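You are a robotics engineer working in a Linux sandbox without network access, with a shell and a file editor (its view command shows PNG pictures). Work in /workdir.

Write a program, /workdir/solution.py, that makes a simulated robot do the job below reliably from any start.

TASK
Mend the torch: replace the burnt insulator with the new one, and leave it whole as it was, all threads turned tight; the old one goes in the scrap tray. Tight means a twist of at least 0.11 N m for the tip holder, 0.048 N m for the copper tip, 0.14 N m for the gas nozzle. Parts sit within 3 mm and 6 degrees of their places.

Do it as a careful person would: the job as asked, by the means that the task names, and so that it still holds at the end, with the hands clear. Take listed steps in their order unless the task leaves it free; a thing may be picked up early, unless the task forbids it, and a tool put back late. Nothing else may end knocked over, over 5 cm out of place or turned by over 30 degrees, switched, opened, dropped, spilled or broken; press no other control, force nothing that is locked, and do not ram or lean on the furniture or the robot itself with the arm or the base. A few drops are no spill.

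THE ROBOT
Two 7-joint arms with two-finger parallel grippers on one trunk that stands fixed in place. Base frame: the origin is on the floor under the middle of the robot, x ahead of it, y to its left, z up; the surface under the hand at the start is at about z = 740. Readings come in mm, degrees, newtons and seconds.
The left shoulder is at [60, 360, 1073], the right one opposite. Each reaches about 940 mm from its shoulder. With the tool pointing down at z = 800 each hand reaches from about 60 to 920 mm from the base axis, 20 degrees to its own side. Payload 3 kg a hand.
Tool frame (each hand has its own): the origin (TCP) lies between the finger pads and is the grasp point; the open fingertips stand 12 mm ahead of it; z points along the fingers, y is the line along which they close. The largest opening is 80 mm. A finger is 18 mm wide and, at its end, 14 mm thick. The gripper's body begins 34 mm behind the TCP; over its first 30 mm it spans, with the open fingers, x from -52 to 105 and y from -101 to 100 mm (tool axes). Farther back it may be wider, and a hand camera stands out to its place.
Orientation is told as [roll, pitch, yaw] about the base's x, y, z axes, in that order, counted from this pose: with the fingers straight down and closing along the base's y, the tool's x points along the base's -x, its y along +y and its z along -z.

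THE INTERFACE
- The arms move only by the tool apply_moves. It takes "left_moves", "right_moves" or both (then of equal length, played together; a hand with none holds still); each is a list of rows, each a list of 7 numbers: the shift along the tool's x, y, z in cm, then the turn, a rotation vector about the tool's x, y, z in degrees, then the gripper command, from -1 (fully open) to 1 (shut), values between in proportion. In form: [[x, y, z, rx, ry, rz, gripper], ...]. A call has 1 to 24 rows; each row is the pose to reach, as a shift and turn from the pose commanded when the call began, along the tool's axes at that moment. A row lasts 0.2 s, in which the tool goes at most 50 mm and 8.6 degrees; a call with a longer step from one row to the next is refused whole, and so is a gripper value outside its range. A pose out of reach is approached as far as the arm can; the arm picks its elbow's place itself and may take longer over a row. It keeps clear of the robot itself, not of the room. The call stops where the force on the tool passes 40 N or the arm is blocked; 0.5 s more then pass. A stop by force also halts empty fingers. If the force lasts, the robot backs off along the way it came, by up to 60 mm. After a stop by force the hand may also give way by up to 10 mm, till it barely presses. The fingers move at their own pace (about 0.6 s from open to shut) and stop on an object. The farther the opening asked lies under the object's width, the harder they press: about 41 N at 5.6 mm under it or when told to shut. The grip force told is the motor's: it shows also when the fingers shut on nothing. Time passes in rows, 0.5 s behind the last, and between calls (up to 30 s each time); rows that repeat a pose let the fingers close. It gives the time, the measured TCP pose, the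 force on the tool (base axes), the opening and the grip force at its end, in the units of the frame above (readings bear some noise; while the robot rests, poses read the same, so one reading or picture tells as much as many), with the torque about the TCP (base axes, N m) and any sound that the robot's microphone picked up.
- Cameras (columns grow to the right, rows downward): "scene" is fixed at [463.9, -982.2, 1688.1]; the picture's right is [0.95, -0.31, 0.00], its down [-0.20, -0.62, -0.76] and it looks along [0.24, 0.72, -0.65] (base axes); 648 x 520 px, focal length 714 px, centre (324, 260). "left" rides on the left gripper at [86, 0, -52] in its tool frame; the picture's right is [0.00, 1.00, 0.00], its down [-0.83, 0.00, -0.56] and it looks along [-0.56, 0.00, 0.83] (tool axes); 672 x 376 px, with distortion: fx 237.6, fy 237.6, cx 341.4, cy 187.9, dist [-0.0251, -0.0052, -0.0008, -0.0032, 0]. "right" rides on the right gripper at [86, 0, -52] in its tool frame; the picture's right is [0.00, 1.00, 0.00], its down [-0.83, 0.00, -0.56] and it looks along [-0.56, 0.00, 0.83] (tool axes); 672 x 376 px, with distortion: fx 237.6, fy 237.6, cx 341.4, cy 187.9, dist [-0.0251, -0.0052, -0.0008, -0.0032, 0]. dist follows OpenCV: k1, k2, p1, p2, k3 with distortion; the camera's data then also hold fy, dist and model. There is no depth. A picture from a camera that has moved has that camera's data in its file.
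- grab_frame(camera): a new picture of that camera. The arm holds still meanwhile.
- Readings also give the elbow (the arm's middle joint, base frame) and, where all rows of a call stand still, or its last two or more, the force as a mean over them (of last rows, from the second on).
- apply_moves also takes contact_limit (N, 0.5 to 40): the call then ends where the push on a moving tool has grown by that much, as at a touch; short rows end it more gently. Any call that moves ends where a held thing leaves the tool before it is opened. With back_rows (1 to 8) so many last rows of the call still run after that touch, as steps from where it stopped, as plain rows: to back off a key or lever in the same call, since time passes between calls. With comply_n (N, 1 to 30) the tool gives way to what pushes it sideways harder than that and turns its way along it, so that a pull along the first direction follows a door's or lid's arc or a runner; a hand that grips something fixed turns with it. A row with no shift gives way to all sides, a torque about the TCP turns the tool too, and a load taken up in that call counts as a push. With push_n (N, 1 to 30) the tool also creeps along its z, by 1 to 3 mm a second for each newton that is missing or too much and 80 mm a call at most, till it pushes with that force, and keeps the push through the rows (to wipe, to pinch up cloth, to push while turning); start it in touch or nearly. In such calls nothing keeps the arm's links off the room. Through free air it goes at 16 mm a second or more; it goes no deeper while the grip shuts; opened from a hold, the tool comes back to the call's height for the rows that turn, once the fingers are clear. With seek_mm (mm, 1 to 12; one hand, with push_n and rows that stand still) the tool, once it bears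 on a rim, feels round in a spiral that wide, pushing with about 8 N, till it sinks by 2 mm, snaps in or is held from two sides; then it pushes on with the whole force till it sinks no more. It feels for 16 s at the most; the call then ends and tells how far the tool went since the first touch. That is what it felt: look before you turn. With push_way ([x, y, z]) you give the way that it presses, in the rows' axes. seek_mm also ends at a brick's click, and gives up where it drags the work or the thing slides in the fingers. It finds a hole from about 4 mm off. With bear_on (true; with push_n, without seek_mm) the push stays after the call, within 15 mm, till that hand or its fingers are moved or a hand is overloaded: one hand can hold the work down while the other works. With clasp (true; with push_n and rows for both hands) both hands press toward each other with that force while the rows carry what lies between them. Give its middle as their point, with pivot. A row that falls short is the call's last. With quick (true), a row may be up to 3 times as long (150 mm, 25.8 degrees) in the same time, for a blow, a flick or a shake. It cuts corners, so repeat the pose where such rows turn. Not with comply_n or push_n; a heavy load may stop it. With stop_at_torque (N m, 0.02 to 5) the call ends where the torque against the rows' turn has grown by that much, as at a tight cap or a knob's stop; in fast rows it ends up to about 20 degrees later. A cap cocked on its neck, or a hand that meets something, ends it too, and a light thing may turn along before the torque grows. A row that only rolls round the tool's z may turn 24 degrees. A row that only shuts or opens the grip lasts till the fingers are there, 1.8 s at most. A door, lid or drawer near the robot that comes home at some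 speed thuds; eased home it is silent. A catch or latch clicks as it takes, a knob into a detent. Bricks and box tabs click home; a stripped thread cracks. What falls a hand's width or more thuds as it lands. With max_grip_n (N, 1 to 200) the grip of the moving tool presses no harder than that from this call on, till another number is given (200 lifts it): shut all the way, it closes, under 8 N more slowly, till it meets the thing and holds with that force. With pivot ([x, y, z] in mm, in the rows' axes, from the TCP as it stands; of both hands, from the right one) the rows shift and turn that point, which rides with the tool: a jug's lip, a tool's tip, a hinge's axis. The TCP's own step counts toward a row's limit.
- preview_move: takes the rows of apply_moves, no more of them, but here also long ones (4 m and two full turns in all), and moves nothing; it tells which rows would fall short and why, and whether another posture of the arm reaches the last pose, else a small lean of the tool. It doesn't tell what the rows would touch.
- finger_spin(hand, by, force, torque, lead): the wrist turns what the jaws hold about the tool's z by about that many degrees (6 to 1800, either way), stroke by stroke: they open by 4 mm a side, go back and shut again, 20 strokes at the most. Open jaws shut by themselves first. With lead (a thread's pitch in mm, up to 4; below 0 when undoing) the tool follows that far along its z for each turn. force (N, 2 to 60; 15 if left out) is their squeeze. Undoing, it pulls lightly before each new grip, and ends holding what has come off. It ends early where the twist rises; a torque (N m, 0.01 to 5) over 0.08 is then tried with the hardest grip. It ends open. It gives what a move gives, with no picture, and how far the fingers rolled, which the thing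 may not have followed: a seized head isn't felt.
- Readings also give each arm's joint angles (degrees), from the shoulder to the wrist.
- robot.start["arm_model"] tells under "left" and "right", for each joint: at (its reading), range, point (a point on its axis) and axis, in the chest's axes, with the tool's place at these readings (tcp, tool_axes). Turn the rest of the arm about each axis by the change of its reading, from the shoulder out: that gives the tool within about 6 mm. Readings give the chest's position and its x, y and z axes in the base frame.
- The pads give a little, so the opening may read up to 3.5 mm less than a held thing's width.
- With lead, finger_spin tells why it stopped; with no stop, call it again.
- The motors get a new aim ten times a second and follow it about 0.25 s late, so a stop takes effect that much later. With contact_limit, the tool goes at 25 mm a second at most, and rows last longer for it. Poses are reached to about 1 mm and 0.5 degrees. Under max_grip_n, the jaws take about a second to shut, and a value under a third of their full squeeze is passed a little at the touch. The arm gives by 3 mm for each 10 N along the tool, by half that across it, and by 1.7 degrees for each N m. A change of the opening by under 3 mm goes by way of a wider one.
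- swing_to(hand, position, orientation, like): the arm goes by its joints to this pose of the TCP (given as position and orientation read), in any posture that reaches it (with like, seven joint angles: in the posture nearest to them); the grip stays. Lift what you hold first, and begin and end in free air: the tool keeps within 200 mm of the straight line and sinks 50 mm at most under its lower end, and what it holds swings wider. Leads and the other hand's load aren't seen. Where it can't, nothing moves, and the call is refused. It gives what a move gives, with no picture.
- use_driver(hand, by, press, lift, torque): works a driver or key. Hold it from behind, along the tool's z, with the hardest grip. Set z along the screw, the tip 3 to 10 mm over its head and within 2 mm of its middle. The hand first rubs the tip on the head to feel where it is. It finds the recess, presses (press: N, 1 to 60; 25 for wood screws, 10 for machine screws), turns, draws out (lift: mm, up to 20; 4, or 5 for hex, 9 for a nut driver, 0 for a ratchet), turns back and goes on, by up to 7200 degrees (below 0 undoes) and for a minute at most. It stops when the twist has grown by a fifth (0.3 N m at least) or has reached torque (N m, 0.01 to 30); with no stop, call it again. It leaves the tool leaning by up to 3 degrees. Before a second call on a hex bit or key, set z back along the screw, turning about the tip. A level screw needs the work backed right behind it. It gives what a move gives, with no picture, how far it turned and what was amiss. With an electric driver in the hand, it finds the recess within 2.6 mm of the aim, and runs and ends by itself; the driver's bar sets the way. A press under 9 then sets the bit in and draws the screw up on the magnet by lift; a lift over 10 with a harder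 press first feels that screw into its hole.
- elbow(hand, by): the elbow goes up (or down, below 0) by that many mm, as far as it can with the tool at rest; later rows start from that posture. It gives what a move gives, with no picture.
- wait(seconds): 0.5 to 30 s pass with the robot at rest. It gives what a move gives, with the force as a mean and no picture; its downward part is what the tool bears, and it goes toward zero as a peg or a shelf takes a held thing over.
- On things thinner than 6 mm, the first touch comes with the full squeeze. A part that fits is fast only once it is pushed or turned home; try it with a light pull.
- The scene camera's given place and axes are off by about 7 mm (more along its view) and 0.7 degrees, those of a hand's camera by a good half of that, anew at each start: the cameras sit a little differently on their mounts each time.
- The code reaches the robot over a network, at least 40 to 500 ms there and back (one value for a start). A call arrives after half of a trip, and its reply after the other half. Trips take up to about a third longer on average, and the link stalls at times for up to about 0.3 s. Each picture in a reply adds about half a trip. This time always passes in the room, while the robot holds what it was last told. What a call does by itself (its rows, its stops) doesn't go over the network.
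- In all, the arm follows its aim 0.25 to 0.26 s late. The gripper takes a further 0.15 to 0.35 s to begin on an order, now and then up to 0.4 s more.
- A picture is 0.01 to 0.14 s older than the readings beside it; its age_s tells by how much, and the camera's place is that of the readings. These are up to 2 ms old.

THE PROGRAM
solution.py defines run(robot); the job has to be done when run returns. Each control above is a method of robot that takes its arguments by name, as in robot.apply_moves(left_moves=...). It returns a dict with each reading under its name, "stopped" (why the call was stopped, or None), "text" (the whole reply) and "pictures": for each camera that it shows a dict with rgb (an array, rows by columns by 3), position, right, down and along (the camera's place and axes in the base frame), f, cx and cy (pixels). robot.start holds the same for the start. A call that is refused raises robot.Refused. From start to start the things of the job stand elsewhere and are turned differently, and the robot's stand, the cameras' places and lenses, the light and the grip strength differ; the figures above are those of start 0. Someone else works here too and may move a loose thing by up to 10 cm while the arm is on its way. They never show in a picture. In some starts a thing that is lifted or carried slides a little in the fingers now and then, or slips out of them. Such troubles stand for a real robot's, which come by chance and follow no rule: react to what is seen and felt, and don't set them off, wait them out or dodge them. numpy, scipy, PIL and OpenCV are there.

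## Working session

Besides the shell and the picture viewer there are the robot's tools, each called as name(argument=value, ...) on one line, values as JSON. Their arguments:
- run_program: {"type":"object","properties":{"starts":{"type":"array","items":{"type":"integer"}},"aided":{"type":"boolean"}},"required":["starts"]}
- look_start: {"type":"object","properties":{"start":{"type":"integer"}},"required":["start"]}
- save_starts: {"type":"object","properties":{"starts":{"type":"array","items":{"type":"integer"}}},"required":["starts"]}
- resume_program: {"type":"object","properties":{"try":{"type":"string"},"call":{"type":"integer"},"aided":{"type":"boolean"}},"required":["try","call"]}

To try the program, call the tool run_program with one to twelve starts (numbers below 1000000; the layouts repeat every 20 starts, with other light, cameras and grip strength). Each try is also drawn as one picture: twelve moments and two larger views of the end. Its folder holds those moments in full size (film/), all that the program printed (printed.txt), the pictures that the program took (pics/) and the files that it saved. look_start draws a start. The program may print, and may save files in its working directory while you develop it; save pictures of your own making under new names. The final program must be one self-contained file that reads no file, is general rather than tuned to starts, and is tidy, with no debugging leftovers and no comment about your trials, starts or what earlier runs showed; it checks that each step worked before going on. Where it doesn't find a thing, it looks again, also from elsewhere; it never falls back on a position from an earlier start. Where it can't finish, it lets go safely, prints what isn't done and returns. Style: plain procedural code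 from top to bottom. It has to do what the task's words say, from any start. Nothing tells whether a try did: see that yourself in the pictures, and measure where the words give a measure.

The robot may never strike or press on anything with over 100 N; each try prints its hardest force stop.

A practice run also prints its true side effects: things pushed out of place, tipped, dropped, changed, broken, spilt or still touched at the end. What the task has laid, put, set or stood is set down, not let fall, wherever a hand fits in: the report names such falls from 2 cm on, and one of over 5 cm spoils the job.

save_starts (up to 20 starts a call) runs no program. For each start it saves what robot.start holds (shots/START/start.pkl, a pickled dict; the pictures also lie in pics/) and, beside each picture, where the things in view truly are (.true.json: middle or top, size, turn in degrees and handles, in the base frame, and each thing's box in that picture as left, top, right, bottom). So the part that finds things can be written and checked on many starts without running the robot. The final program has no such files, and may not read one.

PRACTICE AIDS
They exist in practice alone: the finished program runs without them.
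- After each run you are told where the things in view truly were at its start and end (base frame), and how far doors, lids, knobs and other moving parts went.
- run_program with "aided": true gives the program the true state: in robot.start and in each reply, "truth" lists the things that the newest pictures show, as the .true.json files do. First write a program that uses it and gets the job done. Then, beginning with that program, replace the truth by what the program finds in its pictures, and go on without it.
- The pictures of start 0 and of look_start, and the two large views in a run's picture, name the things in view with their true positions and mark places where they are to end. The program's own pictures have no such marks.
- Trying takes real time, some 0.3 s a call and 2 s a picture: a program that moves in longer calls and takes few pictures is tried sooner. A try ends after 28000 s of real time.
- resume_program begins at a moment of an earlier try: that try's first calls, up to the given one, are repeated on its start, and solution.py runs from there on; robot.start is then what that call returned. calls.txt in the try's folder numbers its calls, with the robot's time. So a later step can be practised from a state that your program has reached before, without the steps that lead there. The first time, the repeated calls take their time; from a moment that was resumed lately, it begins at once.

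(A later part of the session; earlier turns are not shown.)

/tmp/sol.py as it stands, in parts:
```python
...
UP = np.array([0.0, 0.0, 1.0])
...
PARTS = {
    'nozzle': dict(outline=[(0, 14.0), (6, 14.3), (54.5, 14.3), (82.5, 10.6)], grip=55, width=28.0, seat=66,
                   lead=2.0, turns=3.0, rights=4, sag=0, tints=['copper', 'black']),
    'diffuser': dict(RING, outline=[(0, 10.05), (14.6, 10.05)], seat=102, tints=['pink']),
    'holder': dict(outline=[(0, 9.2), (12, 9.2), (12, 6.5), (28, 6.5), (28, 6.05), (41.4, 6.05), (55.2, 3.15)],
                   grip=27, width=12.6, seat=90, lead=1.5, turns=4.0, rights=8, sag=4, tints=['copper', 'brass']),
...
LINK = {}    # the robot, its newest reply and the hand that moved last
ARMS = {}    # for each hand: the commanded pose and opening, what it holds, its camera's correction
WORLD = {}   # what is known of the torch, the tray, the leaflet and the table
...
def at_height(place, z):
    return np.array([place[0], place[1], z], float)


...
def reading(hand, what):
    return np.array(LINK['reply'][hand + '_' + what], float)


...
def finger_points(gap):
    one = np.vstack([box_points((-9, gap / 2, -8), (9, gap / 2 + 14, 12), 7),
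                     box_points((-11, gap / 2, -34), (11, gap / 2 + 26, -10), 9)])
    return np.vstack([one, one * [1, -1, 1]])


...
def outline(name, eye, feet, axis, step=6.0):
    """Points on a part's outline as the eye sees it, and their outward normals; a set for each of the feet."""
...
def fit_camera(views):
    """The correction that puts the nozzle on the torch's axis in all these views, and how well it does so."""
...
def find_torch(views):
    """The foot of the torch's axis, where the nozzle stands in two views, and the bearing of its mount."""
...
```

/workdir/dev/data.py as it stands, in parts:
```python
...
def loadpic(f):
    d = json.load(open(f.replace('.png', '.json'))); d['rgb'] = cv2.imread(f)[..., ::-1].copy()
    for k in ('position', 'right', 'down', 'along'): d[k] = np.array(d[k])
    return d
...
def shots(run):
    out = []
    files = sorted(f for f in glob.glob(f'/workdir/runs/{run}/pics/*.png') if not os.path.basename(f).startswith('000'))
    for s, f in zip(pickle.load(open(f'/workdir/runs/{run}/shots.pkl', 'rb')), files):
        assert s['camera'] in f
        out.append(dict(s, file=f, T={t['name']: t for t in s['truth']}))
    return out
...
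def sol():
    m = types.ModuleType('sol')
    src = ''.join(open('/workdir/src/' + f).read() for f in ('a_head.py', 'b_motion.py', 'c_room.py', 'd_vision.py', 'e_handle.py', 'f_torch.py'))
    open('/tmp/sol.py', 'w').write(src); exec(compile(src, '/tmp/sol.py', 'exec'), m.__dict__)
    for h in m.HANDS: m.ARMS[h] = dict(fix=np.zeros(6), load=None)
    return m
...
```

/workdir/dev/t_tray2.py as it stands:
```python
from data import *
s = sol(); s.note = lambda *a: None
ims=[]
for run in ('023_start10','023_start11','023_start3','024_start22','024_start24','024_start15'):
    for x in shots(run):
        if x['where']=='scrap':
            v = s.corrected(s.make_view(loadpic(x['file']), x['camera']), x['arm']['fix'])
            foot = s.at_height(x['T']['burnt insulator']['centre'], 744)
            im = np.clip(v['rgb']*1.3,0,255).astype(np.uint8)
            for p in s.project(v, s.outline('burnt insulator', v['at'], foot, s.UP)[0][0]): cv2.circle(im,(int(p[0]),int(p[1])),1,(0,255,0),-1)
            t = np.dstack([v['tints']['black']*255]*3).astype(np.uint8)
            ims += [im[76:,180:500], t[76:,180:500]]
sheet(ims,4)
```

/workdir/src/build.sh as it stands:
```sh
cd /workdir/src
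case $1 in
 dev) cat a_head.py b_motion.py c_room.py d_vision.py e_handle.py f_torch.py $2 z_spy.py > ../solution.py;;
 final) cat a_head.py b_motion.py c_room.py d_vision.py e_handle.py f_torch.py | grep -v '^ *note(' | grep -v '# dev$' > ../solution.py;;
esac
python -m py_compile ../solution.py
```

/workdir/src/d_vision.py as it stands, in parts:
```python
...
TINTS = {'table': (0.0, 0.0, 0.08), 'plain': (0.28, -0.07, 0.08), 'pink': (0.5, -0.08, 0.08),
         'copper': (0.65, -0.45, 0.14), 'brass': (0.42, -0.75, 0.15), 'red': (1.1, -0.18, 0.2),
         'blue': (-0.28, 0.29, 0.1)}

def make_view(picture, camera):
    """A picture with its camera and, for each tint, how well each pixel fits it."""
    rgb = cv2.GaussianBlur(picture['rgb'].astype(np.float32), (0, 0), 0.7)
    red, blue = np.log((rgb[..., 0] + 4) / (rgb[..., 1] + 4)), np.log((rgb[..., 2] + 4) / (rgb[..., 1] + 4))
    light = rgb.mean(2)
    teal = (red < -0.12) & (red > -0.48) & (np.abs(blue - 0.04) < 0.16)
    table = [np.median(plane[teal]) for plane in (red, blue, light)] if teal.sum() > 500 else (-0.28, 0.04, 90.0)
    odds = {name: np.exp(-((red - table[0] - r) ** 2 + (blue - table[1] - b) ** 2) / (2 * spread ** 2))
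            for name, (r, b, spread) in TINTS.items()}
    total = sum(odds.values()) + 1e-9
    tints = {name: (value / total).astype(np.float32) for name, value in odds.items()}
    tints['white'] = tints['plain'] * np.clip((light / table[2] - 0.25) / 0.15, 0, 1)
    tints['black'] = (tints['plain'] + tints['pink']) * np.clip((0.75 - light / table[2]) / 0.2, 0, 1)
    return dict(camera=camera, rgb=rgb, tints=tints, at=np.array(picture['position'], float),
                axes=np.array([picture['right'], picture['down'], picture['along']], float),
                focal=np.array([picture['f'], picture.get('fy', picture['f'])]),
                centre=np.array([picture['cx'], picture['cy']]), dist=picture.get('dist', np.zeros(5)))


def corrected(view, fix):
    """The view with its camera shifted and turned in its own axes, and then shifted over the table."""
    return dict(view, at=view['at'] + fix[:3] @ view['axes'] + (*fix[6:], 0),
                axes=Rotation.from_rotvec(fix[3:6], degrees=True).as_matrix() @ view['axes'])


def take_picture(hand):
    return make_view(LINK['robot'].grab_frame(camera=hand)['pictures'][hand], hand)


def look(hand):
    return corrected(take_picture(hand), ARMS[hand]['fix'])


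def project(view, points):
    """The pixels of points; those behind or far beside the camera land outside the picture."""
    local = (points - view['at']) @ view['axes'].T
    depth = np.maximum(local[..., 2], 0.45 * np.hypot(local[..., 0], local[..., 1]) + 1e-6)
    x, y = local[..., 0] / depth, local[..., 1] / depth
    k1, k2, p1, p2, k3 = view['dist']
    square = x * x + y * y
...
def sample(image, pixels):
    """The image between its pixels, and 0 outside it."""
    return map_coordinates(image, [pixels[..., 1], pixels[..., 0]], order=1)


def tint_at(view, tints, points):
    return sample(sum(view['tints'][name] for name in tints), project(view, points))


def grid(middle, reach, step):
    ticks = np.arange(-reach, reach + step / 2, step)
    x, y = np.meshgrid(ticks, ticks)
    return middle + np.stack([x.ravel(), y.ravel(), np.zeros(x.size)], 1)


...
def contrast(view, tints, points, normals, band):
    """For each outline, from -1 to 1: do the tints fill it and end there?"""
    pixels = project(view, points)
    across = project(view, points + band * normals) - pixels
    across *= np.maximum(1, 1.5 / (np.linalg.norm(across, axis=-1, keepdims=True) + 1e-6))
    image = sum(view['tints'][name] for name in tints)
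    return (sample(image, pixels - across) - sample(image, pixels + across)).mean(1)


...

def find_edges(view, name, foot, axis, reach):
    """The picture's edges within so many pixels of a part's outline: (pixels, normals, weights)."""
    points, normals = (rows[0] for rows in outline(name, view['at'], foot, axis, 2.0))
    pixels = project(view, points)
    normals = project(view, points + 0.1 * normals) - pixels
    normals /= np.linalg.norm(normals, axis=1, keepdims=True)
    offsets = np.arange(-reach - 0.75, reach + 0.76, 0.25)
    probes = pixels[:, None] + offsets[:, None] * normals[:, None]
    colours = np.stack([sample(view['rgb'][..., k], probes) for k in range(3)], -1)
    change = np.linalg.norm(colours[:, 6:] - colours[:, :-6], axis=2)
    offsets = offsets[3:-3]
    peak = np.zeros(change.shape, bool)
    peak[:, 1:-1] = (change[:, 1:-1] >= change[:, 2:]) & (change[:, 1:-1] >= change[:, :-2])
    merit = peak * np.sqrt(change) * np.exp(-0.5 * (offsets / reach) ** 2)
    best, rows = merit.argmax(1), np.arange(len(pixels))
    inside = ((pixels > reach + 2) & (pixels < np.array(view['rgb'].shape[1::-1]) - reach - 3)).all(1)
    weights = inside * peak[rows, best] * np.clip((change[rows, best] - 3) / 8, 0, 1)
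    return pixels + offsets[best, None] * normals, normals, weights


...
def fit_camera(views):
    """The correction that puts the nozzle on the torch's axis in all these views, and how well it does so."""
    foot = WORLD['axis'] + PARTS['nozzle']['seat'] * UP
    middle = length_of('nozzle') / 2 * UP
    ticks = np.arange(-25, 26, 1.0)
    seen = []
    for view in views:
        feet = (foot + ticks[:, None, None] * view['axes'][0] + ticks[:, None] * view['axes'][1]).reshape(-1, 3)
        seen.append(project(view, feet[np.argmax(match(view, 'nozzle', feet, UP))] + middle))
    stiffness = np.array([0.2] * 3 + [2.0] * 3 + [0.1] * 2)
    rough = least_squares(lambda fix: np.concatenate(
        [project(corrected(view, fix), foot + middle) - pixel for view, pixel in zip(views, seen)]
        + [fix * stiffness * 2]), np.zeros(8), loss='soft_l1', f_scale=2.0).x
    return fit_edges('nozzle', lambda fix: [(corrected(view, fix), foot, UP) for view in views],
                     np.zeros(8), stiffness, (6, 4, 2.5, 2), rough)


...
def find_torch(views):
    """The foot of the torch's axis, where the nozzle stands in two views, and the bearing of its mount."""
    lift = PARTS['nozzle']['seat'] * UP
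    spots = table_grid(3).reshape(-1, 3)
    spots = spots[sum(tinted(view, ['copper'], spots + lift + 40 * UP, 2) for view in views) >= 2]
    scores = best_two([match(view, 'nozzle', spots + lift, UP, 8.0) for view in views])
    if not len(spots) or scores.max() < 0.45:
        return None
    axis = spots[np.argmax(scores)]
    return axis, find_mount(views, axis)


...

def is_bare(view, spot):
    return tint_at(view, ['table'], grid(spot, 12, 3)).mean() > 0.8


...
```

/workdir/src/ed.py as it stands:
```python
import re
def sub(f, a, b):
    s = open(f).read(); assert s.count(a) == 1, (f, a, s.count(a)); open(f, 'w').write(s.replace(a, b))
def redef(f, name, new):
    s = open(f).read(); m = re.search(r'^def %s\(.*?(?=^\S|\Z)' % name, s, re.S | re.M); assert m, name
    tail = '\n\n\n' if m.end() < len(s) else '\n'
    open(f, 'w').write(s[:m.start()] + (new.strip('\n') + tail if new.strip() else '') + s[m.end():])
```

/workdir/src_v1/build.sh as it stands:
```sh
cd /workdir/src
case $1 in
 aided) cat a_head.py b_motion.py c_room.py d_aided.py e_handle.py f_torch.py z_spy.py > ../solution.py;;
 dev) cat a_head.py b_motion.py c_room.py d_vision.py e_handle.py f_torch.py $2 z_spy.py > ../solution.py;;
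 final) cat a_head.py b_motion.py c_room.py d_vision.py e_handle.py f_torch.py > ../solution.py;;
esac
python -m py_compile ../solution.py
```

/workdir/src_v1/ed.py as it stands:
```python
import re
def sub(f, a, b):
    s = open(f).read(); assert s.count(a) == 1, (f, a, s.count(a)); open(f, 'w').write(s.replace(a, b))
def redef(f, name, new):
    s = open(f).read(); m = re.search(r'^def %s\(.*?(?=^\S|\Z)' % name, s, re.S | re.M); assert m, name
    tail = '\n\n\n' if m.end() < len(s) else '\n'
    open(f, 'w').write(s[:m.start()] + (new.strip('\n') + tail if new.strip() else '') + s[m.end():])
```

View /tmp/c.png

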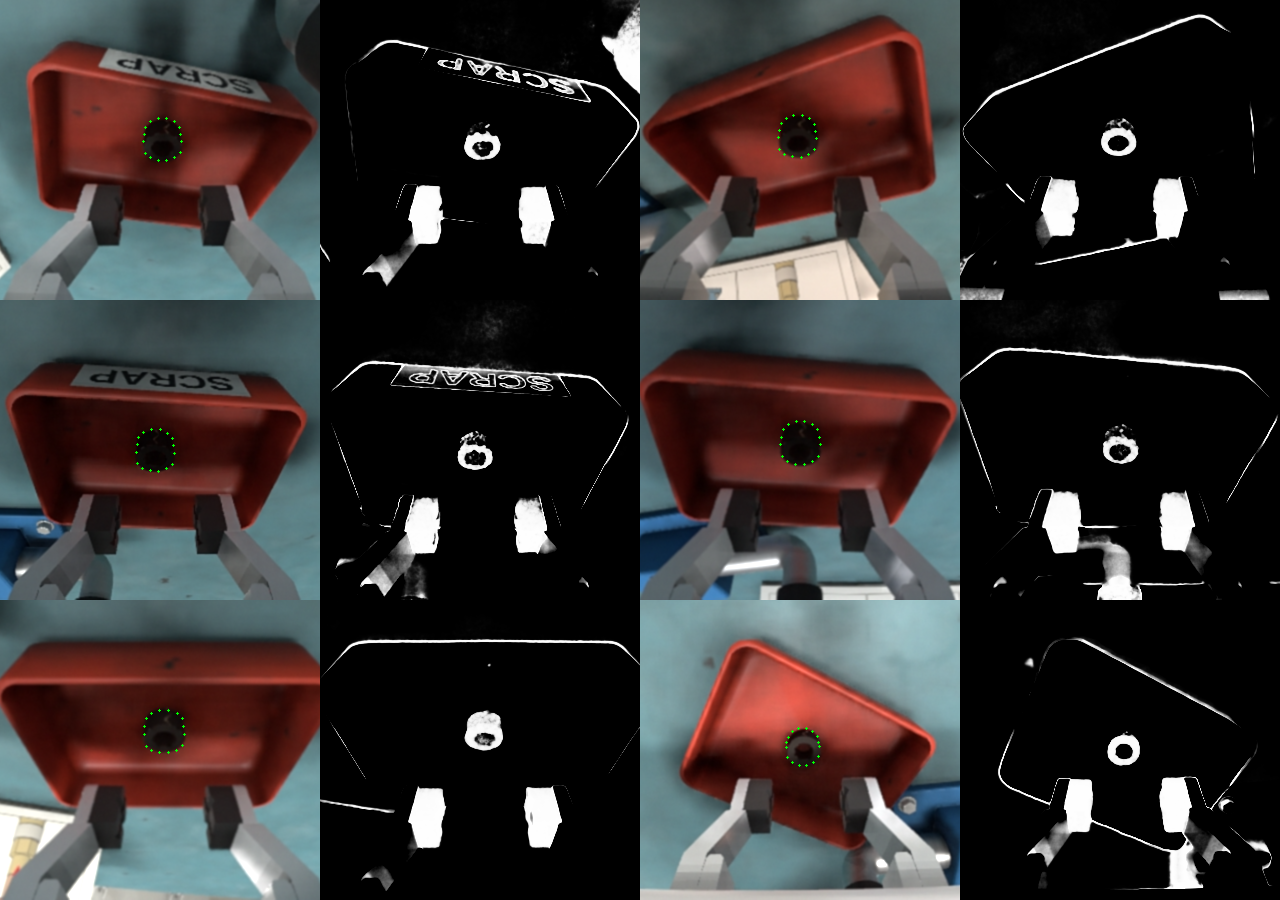

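```bash
cd /workdir/src && python - <<'E'
from ed import *
f='d_vision.py'
sub(f,"""    tints['black'] = (tints['plain'] + tints['pink']) * np.clip((0.75 - light / table[2]) / 0.2, 0, 1)
""","""    tints['black'] = ((tints['plain'] + tints['pink']) * np.clip((0.75 - light / table[2]) / 0.2, 0, 1)
                      + (tints['red'] + tints['copper']) * np.clip((0.5 - rgb[..., 0] / table[2]) / 0.15, 0, 1))
""")
redef(f,'look','''
def look(hand):
    """A corrected picture from the hand, in which its own fingers have no tint."""
    view, arm = corrected(take_picture(hand), ARMS[hand]['fix']), ARMS[hand]
    for finger in np.split(finger_points(float(reading(hand, 'opening'))), 2):
        pixels = project(view, reading(hand, 'position') + finger @ arm['axes'].T)
        for image in view['tints'].values():
            cv2.fillConvexPoly(image, cv2.convexHull(pixels.astype(np.int32)), 0.0)
    return view
''')
sub(f,'''def tint_at(view, tints, points):
    return sample(sum(view['tints'][name] for name in tints), project(view, points))
''','''def tint_image(view, tints):
    return np.minimum(1, sum(view['tints'][name] for name in tints))


def tint_at(view, tints, points):
    return sample(tint_image(view, tints), project(view, points))
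''')
sub(f,"""    image = sum(view['tints'][name] for name in tints)
    return (sample""","""    image = tint_image(view, tints)
    return (sample""")
sub(f,"""    image = sum(view['tints'][name] for name in tints)
    return sample(cv2.dilate(image, np.ones((2 * pixels + 1,) * 2)), project(view, points)) > 0.5""","""    return sample(cv2.dilate(tint_image(view, tints), np.ones((2 * pixels + 1,) * 2)), project(view, points)) > 0.5""")
E
cd ../dev && cat >> data.py <<'E'
def view_of(s, x):
    h = x['camera']; s.LINK['reply'] = x['reply']; s.ARMS[h] = dict(x['arm'])
    s.take_picture = lambda hand: s.make_view(loadpic(x['file']), hand)
    return s.look(h)
E
sed -i "s/v = s.corrected(s.make_view(loadpic(x\['file'\]), .*/v = view_of(s, x)/" t_find.py t_tray2.py && python t_tray2.py && python t_find.py
```

```text
023_start10 bare73 | noz93 0.5 | bare99 | dif95 0.3 | bare99 | hol94 0.2 | bur89 3.4 | new96 0.6 | hol94 0.3 | dif95 0.5 | noz93 0.5
023_start11 bare68 | noz94 1.0 | bare99 | dif96 0.4 | bare99 | hol97 0.8 | bur100 3.0 | new97 0.5 | hol94 1.0 | dif95 0.8 | noz92 1.0 | noz93 0.8 | noz92 0.5
023_start3 bare78 | noz95 0.7 | bare99 | dif95 0.3 | bare99 | hol95 1.3 | bur52/61 6.5 LYING | new91 2.0 | new88/88 1.5 | new96 0.5 | hol95 1.0 | dif95 0.3 | noz98 0.5 | noz95 0.9 | noz98 0.7
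023_start4 bare75 | noz95 0.9 | bare99 | dif95 0.3 | bare99 | hol93 0.8 | bur99 3.8 | new96 6.2 | new96 0.7 | new95 0.5 | hol91 0.6 | dif96 0.2 | noz95 0.9
023_start5 bare71 | noz95 0.4 | bare99 | dif95 0.6 | bare99 | hol94 1.0 | bur96 3.2 | new97 0.5 | new95 0.4 | new96 0.4 | hol96 1.1 | dif95 0.5 | noz94 0.3
023_start7 bare74 | noz97 0.8 | bare99 | dif95 0.6 | bare99 | hol97 0.7 | bur76/85 5.4 LYING | new96 0.7 | new96 0.3 | new96 0.3 | hol96 0.9 | dif94 0.2 | noz97 0.5
024_start12 bare14 | noz96 0.7 | bare99 | dif94 0.5 | bare99 | hol96 1.7 | bur63/70 4.9 LYING | new96 0.5 | hol98 0.7
024_start13 bare77 | noz96 1.3 | bare99 | dif95 0.5 | bare99 | hol94 0.7 | bur77/87 6.9 LYING | new94 0.6 | hol93 0.5 | dif95 0.4 | noz94 1.0
024_start14 bare73 | noz95 1.0 | bare99 | dif93 0.4 | bare99 | hol95 1.7 | bur80/80 3.4 | new97 0.5 | hol94 1.3 | dif92 0.3 | noz96 1.0
024_start15 bare74 | noz95 0.5 | bare99 | dif96 0.9 | bare99 | hol94 0.5 | bur62/62 2.1 | new97 0.6 | hol92 0.8 | dif95 0.4 | noz94 0.5
024_start16 bare74 | noz95 0.6 | bare99 | dif95 0.1 | bare99 | hol96 0.8 | bur58/67 7.0 LYING | new97 0.6 | hol92 1.3 | dif95 0.5 | noz95 1.0
024_start17 bare74 | noz97 1.0 | bare99 | dif95 0.6 | bare99 | hol96 1.4 | bur98 2.9 | new95 0.6 | hol96 1.3 | dif95 0.6 | noz95 0.9
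024_start19 bare68 | noz96 0.5 | bare99 | dif95 0.5 | bare99 | hol94 0.1 | bur55/64 4.3 LYING | new93 0.3 | hol93 0.2 | dif95 0.2 | noz98 0.4
024_start20 bare78 | noz91 0.4 | bare99 | dif95 0.4 | bare99 | hol94 1.4 | bur100 0.2 | bur99 1.2 | new96 0.8 | hol94 1.2 | dif52/60 9.7 LYING | dif95 0.7 | noz93 0.5
024_start21 bare70 | noz95 0.2 | bare99 | dif94 0.7 | bare99 | hol92 1.0 | bur91 3.7 | new91 0.3 | new92 1.2 | new96 0.8 | hol94 1.2 | dif95 0.7 | noz98 0.6
024_start22 bare77 | noz96 0.5 | bare99 | dif95 0.6 | bare99 | hol96 1.4 | bur71/88 5.7 LYING | new95 0.6 | hol93 1.3 | dif64/64 4.8 | dif95 1.0 | noz95 0.5
024_start24 bare69 | noz92 0.2 | bare99 | dif95 0.3 | bare99 | hol95 0.9 | bur94 3.5 | new91 0.7 | new97 0.8 | hol95 0.8 | dif95 0.5 | noz91 0.2
024_start26 bare74 | noz93 0.8 | bare99 | dif96 0.3 | bare99 | hol97 0.9 | bur99 3.9 | new95 0.7 | hol97 0.9 | dif95 0.7 | noz93 1.1
```

View /tmp/c.png

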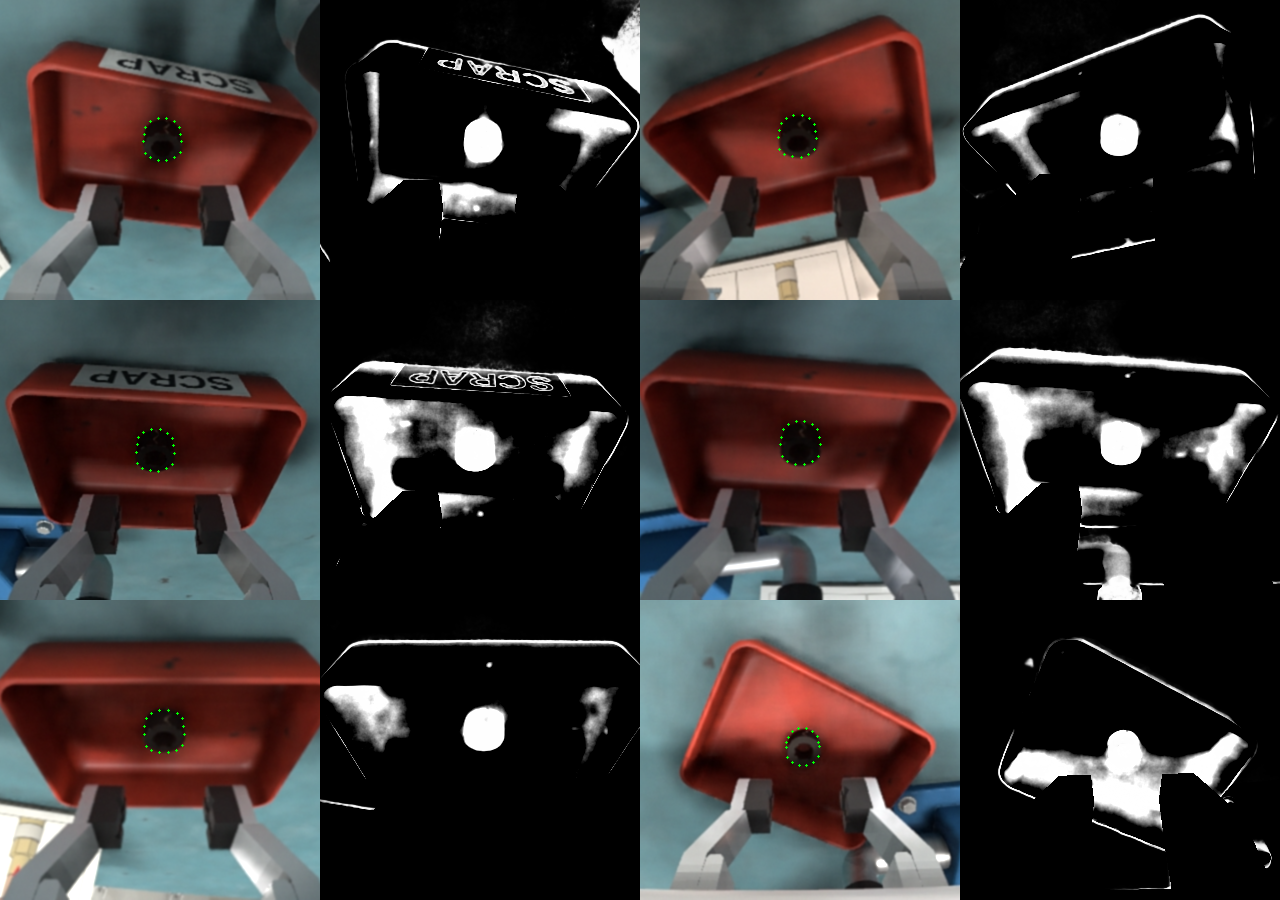

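```bash
cd /workdir/dev && cat > t_tray3.py <<'E'
from data import *
s = sol(); s.note = lambda *a: None
for run in sorted(os.path.basename(r) for r in glob.glob('/workdir/runs/02[34]_*')):
    for x in shots(run):
        if x['where']=='scrap':
            v = view_of(s,x); rgb=v['rgb']
            red=np.log((rgb[...,0]+4)/(rgb[...,1]+4)); blue=np.log((rgb[...,2]+4)/(rgb[...,1]+4)); light=rgb.mean(2)
            teal=(red<-0.12)&(red>-0.48)&(np.abs(blue-0.04)<0.16); t=[np.median(p[teal]) for p in (red,blue,light)]
            foot = s.at_height(x['T']['burnt insulator']['centre'], 744)
            P,N=s.outline('burnt insulator', v['at'], foot, s.UP,2.0)
            r=[]
            for d in (-2.5,2.5):
                px=s.project(v,(P+d*N)[0]); r.append([np.percentile(s.sample(red,px)-t[0],[10,50,90]), np.percentile(s.sample(light,px)/t[2],[10,90])])
            print(run,'in',*r[0],'out',*r[1], round(t[2]))
E
python t_tray3.py
```

```text
023_start10 in [0.39 0.6  0.79] [0.07 0.24] out [1.14 1.31 1.43] [0.23 0.42] 95
023_start11 in [0.41 0.47 0.71] [0.06 0.28] out [1.07 1.21 1.51] [0.23 0.76] 84
023_start3 in [0.45 0.54 0.78] [0.05 0.12] out [1.09 1.48 1.7 ] [0.16 0.57] 78
023_start4 in [0.42 0.54 0.65] [0.11 0.21] out [1.2  1.44 1.58] [0.24 0.45] 80
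023_start5 in [0.43 0.49 0.66] [0.11 0.26] out [1.13 1.24 1.61] [0.23 0.49] 84
023_start7 in [0.38 0.45 0.74] [0.05 0.26] out [1.06 1.2  1.37] [0.2  0.72] 82
024_start12 in [0.38 0.47 0.75] [0.05 0.31] out [1.06 1.15 1.62] [0.15 0.7 ] 96
024_start13 in [0.44 0.53 0.75] [0.05 0.16] out [1.13 1.4  1.67] [0.19 0.4 ] 80
024_start14 in [0.38 0.46 0.71] [0.07 0.33] out [1.01 1.14 1.45] [0.2  0.76] 104
024_start15 in [0.37 0.44 0.98] [0.08 0.37] out [1.06 1.16 1.29] [0.17 0.68] 121
024_start16 in [0.43 0.58 0.68] [0.04 0.14] out [1.16 1.39 1.61] [0.15 0.77] 81
024_start17 in [0.41 0.46 0.77] [0.09 0.23] out [0.98 1.16 1.4 ] [0.25 0.69] 108
024_start19 in [0.52 0.58 0.68] [0.05 0.13] out [1.11 1.45 1.65] [0.14 0.7 ] 89
024_start21 in [0.44 0.61 0.72] [0.11 0.21] out [1.22 1.35 1.62] [0.21 0.44] 82
024_start22 in [0.49 0.64 0.74] [0.06 0.14] out [1.01 1.26 1.59] [0.17 0.66] 87
024_start24 in [0.4  0.5  0.57] [0.11 0.24] out [1.08 1.39 1.53] [0.21 0.63] 89
024_start26 in [0.39 0.49 0.79] [0.05 0.33] out [1.01 1.09 1.22] [0.31 0.66] 83
```

```bash
cd /workdir/src && python - <<'E'
from ed import *
f='d_vision.py'
redef(f,'make_view','''
def make_view(picture, camera):
    """A picture with its camera and, for each tint, how well each pixel fits it."""
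    rgb = cv2.GaussianBlur(picture['rgb'].astype(np.float32), (0, 0), 0.7)
    red, blue = np.log((rgb[..., 0] + 4) / (rgb[..., 1] + 4)), np.log((rgb[..., 2] + 4) / (rgb[..., 1] + 4))
    light = rgb.mean(2)
    teal = (red < -0.12) & (red > -0.48) & (np.abs(blue - 0.04) < 0.16)
    table = [np.median(plane[teal]) for plane in (red, blue, light)] if teal.sum() > 500 else (-0.28, 0.04, 90.0)
    red, blue, light = red - table[0], blue - table[1], light / table[2]
    odds = {name: np.exp(-((red - r) ** 2 + (blue - b) ** 2) / (2 * spread ** 2)) for name, (r, b, spread) in TINTS.items()}
    total = sum(odds.values()) + 1e-9
    tints = {name: value / total for name, value in odds.items()}
    tints['white'] = tints['plain'] * ramp(light, 0.25, 0.4)
    tints['black'] = ((tints['plain'] + tints['pink']) * ramp(light, 0.75, 0.55)
                      + (tints['copper'] + tints['red']) * ramp(light, 0.35, 0.25) * ramp(red, 1.0, 0.8))
    return dict(camera=camera, rgb=rgb, tints={name: image.astype(np.float32) for name, image in tints.items()},
                at=np.array(picture['position'], float),
                axes=np.array([picture['right'], picture['down'], picture['along']], float),
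                focal=np.array([picture['f'], picture.get('fy', picture['f'])]),
                centre=np.array([picture['cx'], picture['cy']]), dist=picture.get('dist', np.zeros(5)))
''')
sub(f,"def make_view(","""def ramp(value, none, full):
    return np.clip((value - none) / (full - none), 0, 1)


def make_view(""")
sub(f,"np.clip((change[rows, best] - 3) / 8, 0, 1)","ramp(change[rows, best], 3, 11)")
sub(f,'''def is_bare(view, spot):
    return tint_at(view, ['table'], grid(spot, 12, 3)).mean() > 0.8''','''def is_bare(view, spot):
    return tint_at(view, ['table'], grid(spot, 12, 3)).mean() > 0.7''')
E
cd ../dev && python t_find.py | cut -c1-200; cat t_survey.py | head -50
```

```text
023_start10 bare73 | noz93 0.5 | bare99 | dif95 0.3 | bare99 | hol94 0.2 | bur97 3.4 | new96 0.6 | hol94 0.3 | dif95 0.5 | noz93 0.5
023_start11 bare68 | noz94 1.0 | bare99 | dif96 0.4 | bare99 | hol97 0.8 | bur99 3.1 | new97 0.5 | hol94 1.0 | dif95 0.8 | noz91 1.0 | noz93 0.8 | noz92 0.5
023_start3 bare78 | noz94 0.7 | bare99 | dif95 0.3 | bare99 | hol95 1.3 | bur97 4.6 | new91 2.0 | new88/88 1.5 | new96 0.5 | hol95 1.0 | dif95 0.3 | noz97 0.5 | noz94 0.9 | noz97 0.7
023_start4 bare75 | noz95 0.9 | bare99 | dif95 0.3 | bare99 | hol93 0.8 | bur100 4.2 | new96 6.2 | new96 0.7 | new95 0.5 | hol91 0.6 | dif96 0.2 | noz94 0.9
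023_start5 bare71 | noz95 0.4 | bare99 | dif95 0.6 | bare99 | hol94 1.0 | bur100 3.2 | new97 0.5 | new95 0.4 | new96 0.4 | hol96 1.1 | dif95 0.5 | noz94 0.3
023_start7 bare74 | noz97 0.8 | bare99 | dif95 0.6 | bare99 | hol97 0.7 | bur97 4.0 | new96 0.7 | new96 0.3 | new96 0.3 | hol96 0.9 | dif94 0.2 | noz96 0.5
024_start12 bare14 | noz96 0.7 | bare99 | dif94 0.5 | bare99 | hol96 1.7 | bur100 3.5 | new96 0.5 | hol98 0.7
024_start13 bare77 | noz96 1.3 | bare99 | dif95 0.5 | bare99 | hol94 0.7 | bur100 4.1 | new94 0.6 | hol93 0.5 | dif95 0.4 | noz94 1.0
024_start14 bare73 | noz95 1.0 | bare99 | dif93 0.4 | bare99 | hol95 1.7 | bur100 3.5 | new97 0.5 | hol94 1.3 | dif92 0.3 | noz94 1.0
024_start15 bare74 | noz95 0.5 | bare99 | dif96 0.9 | bare99 | hol94 0.5 | bur94 2.1 | new97 0.6 | hol92 0.8 | dif95 0.4 | noz93 0.5
024_start16 bare74 | noz95 0.6 | bare99 | dif95 0.1 | bare99 | hol96 0.8 | bur100 4.2 | new97 0.6 | hol92 1.3 | dif95 0.5 | noz95 1.0
024_start17 bare74 | noz96 1.0 | bare99 | dif95 0.6 | bare99 | hol96 1.4 | bur99 3.0 | new95 0.6 | hol96 1.3 | dif95 0.6 | noz94 0.9
024_start19 bare68 | noz96 0.5 | bare99 | dif95 0.5 | bare99 | hol94 0.1 | bur99 3.3 | new93 0.3 | hol93 0.2 | dif95 0.2 | noz97 0.4
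024_start20 bare78 | noz90 0.4 | bare99 | dif95 0.4 | bare99 | hol94 1.4 | bur100 0.2 | bur99 1.2 | new96 0.8 | hol94 1.2 | dif52/60 9.7 LYING | dif95 0.7 | noz92 0.5
024_start21 bare70 | noz94 0.2 | bare99 | dif94 0.7 | bare99 | hol92 1.0 | bur99 3.7 | new91 0.3 | new92 1.2 | new96 0.8 | hol94 1.2 | dif95 0.7 | noz97 0.6
024_start22 bare77 | noz95 0.5 | bare99 | dif95 0.6 | bare99 | hol96 1.4 | bur99 4.9 | new95 0.6 | hol93 1.3 | dif64/64 4.8 | dif95 1.0 | noz94 0.5
024_start24 bare69 | noz91 0.2 | bare99 | dif95 0.3 | bare99 | hol95 0.9 | bur100 3.8 | new91 0.7 | new97 0.8 | hol95 0.8 | dif95 0.5 | noz91 0.2
024_start26 bare74 | noz93 0.8 | bare99 | dif96 0.3 | bare99 | hol97 0.9 | bur97 3.9 | new95 0.7 | hol97 0.9 | dif95 0.7 | noz93 1.1
import sys, time; sys.path.insert(0,'/workdir/dev')
from data import *
s = sol(); UP = s.UP
for k in range(20):
    r=f'/workdir/runs/{"012" if k<10 else "013"}_start{k}/pics/'; T=layout(k)['T']
    fs=[f for f in sorted(glob.glob(r+'*.png')) if 'scene' not in f and '000' not in f]
    V=[s.make_view(loadpic(f),'left' if 'left' in f else 'right') for f in fs]
    t=time.time(); tor=s.find_torch([V[1],V[2]]); d=s.LINK.get('dbg'); out=f'{k:2d} torch '
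    out+=str((tor[0][:2]-T['gas nozzle']['centre'][:2], int(tor[1])) if tor else None)+' %.2f %.2f'%d
    c=s.find_card([V[1],V[2]]); L=T['leaflet']; yaw=L['yaw']+90; foot=s.at_height(L['centre'],740)-s.heading(yaw)*96.5
    out+=' | card '+(str(np.array([(c[0]-foot)@s.heading(yaw),(c[0]-foot)@s.heading(yaw+90),c[1]-yaw]).round()) if c else 'None')+' %.2f'%s.LINK['dbg']
    out+=' | tray'
    for v in (V[2:3],V[3:4],V[2:6]):
        tr=s.find_tray(v); out+=' '+(str(np.r_[tr[0][:2]-T['scrap tray']['centre'][:2],(tr[1]-T['scrap tray']['yaw']+90)%180-90].round()) if tr else 'None')+'%.2f'%s.LINK['dbg']
    print(out,'%.1fs'%(time.time()-t))
```

```bash
cd /workdir/dev && cat > t_cal2.py <<'E'
from data import *
s = sol(); s.note = lambda *a: None
for run in sorted(os.path.basename(r) for r in glob.glob('/workdir/runs/02[34]_*')):
    X=shots(run); true=[x['T']['gas nozzle']['centre'] for x in X if 'gas nozzle' in x['T']][0]
    V=lambda x: s.make_view(loadpic(x['file']),x['camera'])
    ov=[V(x) for x in X if x['where'].startswith('overview')]
    cal={h:[V(x) for x in X if x['where'].startswith('calibrate') and x['camera']==h] for h in s.HANDS}
    out=run
    for tints in (['copper'],['copper','black']):
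        s.PARTS['nozzle']['tints']=tints
        t=s.find_torch(ov); s.WORLD['axis']=t[0]
        out+=' || %s'%((t[0]-true)[:2].round())
        for h in s.HANDS:
            fix,share=s.fit_camera(cal[h]); out+=' %s %.2f'%(((t[0]-true)[:2]-fix[6:]).round(1),share)
    print(out,flush=True)
E
python t_cal2.py
```

```text
023_start10 || [-5.  1.] [-0.5 -0.5] 0.89 [ 0.1 -1.1] 0.93 || [-5.  1.] [-0.5 -0.5] 0.89 [ 0.1 -1.1] 0.93
023_start11 || [-6.  1.] [-0.4  0.7] 0.91 [-0.8  0.4] 0.85 || [-6.  1.] [-0.5  0.7] 0.83 [-0.8  0.4] 0.85
023_start3 || [7. 3.] [-1.1 -0.1] 0.91 [-0.5 -0.1] 0.96 || [7. 3.] [-1.1 -0.1] 0.91 [-0.5 -0.1] 0.96
023_start4 || [-10.  -2.] [-0.8 -0.5] 0.94 [-0.7 -1.1] 0.94 || [-13.  -2.] [-0.8 -0.5] 0.94 [-0.7 -1.1] 0.95
023_start5 || [-6. -4.] [ 0.3 -0.3] 0.94 [0.5 0.3] 0.97 || [-6. -7.] [ 0.3 -0.3] 0.94 [0.5 0.3] 0.97
023_start7 || [-10.   0.] [-0.   0.1] 0.95 [-0.3  0.7] 0.89 || [-4. -3.] [-0.   0.1] 0.95 [-0.3  0.7] 0.89
024_start12 || [-3.  0.] [-0.2  0.7] 0.96 [-0.7  0. ] 0.96 || [-6. -3.] [-0.2  0.7] 0.96 [-0.7  0. ] 0.96
024_start13 || [-10.   0.] [ 0.2 -0.1] 0.94 [-0.2  0.1] 0.94 || [-4.  3.] [ 0.2 -0.1] 0.94 [-0.4 -0.2] 0.60
024_start14 || [1. 3.] [ 0.1 -0.3] 0.93 [ 0.7 -0.2] 0.95 || [-5.  3.] [ 0.1 -0.3] 0.93 [ 0.7 -0.1] 0.95
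024_start15 || [0. 3.] [ 0.3 -0.5] 0.86 [0.7 0.3] 0.95 || [0. 3.] [ 0.3 -0.5] 0.86 [0.7 0.3] 0.95
024_start16 || [5. 0.] [0.5 0. ] 0.94 [0.8 0.6] 0.93 || [-1.  0.] [0.5 0. ] 0.94 [0.8 0.6] 0.93
024_start17 || [-8.  0.] [-0.4  0.3] 0.91 [-0.7 -0.6] 0.94 || [-8.  0.] [-0.4  0.3] 0.91 [-0.7 -0.6] 0.94
024_start19 || [-10.   0.] [-0.2 -0.6] 0.95 [ 0.5 -0.6] 0.94 || [-13.  -3.] [-0.2 -0.6] 0.95 [ 0.5 -0.6] 0.94
024_start20 || [0. 0.] [-0.5  0.6] 0.93 [-0.9  0.4] 0.90 || [-3.  0.] [-0.5  0.6] 0.92 [-0.9  0.4] 0.89
024_start21 || [-11.   0.] [-0.5  0.1] 0.86 [ 0.6 -0.9] 0.92 || [-11.   0.] [-0.5  0.1] 0.86 [ 0.6 -0.9] 0.92
024_start22 || [-6.  0.] [-0.3  0.5] 0.87 [-0.5  0.7] 0.93 || [-6.  0.] [-0.3  0.5] 0.88 [-0.5  0.7] 0.92
024_start24 || [-10.   4.] [0.3 0.3] 0.95 [-0.   0.9] 0.93 || [-10.   1.] [0.3 0.3] 0.95 [-0.   0.9] 0.88
024_start26 || [-10.  -4.] [-1.  -0.3] 0.94 [-0.8 -0.9] 0.92 || [-7. -7.] [-1.  -0.3] 0.94 [-0.8 -0.9] 0.92
```

```bash
cd /workdir/src && python - <<'E'
from ed import *
f='d_vision.py'
sub(f,"""def find_edges(""","""def match_on_torch(view, feet, band):
    \"\"\"The same for the nozzle alone, whose dark mouth is lost against the torch.\"\"\"
    return contrast(view, ['copper'], *outline('nozzle', view['at'], feet, UP), band)


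def find_edges(""")
sub(f,"match(view, 'nozzle', feet, UP))]","match_on_torch(view, feet, 2.0))]")
sub(f,"match(view, 'nozzle', spots + lift, UP, 8.0)","match_on_torch(view, spots + lift, 8.0)")
redef(f,'match','''
def match(view, name, feet, axis):
    return contrast(view, PARTS[name]['tints'], *outline(name, view['at'], feet, axis), 2.0)
''')
E
bash build.sh dev
```

```text
(no output)
```

run_program(starts=[12,19], aided=true)

```text
start 12: the program ran to its end; ended at 613 s after 291 calls; force stops 0; side effects: none; picture: runs/025_start12/film.png
truly, at the start (base frame, mm): new insulator middle [576.0, 104.0, 746.0], turned -116.0 degrees; gas nozzle middle [610.0, 50.0, 847.0], turned -90.0 degrees; scrap top [452.0, 168.0, 744.0], turned 99.0 degrees; scrap tray middle [452.0, 168.0, 755.0], turned 99.0 degrees
truly, at the end (base frame, mm): copper tip middle [610.0, 50.0, 870.0], turned 78.0 degrees; gas nozzle middle [610.0, 50.0, 847.0], turned -92.0 degrees; burnt insulator middle [453.0, 168.0, 750.0], turned -87.0 degrees; scrap top [452.0, 168.0, 744.0], turned 99.0 degrees
The torch is mended.

start 19: the program ran to its end; ended at 671 s after 322 calls; force stops 0; side effects: none; picture: runs/025_start19/film.png
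truly, at the start (base frame, mm): new insulator middle [664.0, 97.0, 746.0], turned -13.0 degrees; gas nozzle middle [710.0, 50.0, 847.0], turned -90.0 degrees; scrap top [574.0, 57.0, 744.0], turned 106.0 degrees; scrap tray middle [574.0, 57.0, 755.0], turned 106.0 degrees
truly, at the end (base frame, mm): copper tip middle [710.0, 50.0, 870.0], turned -106.0 degrees; gas nozzle middle [710.0, 50.0, 847.0], turned -95.0 degrees; burnt insulator middle [576.0, 58.0, 750.0], turned -71.0 degrees; scrap top [574.0, 57.0, 744.0], turned 106.0 degrees
The torch is mended.
```

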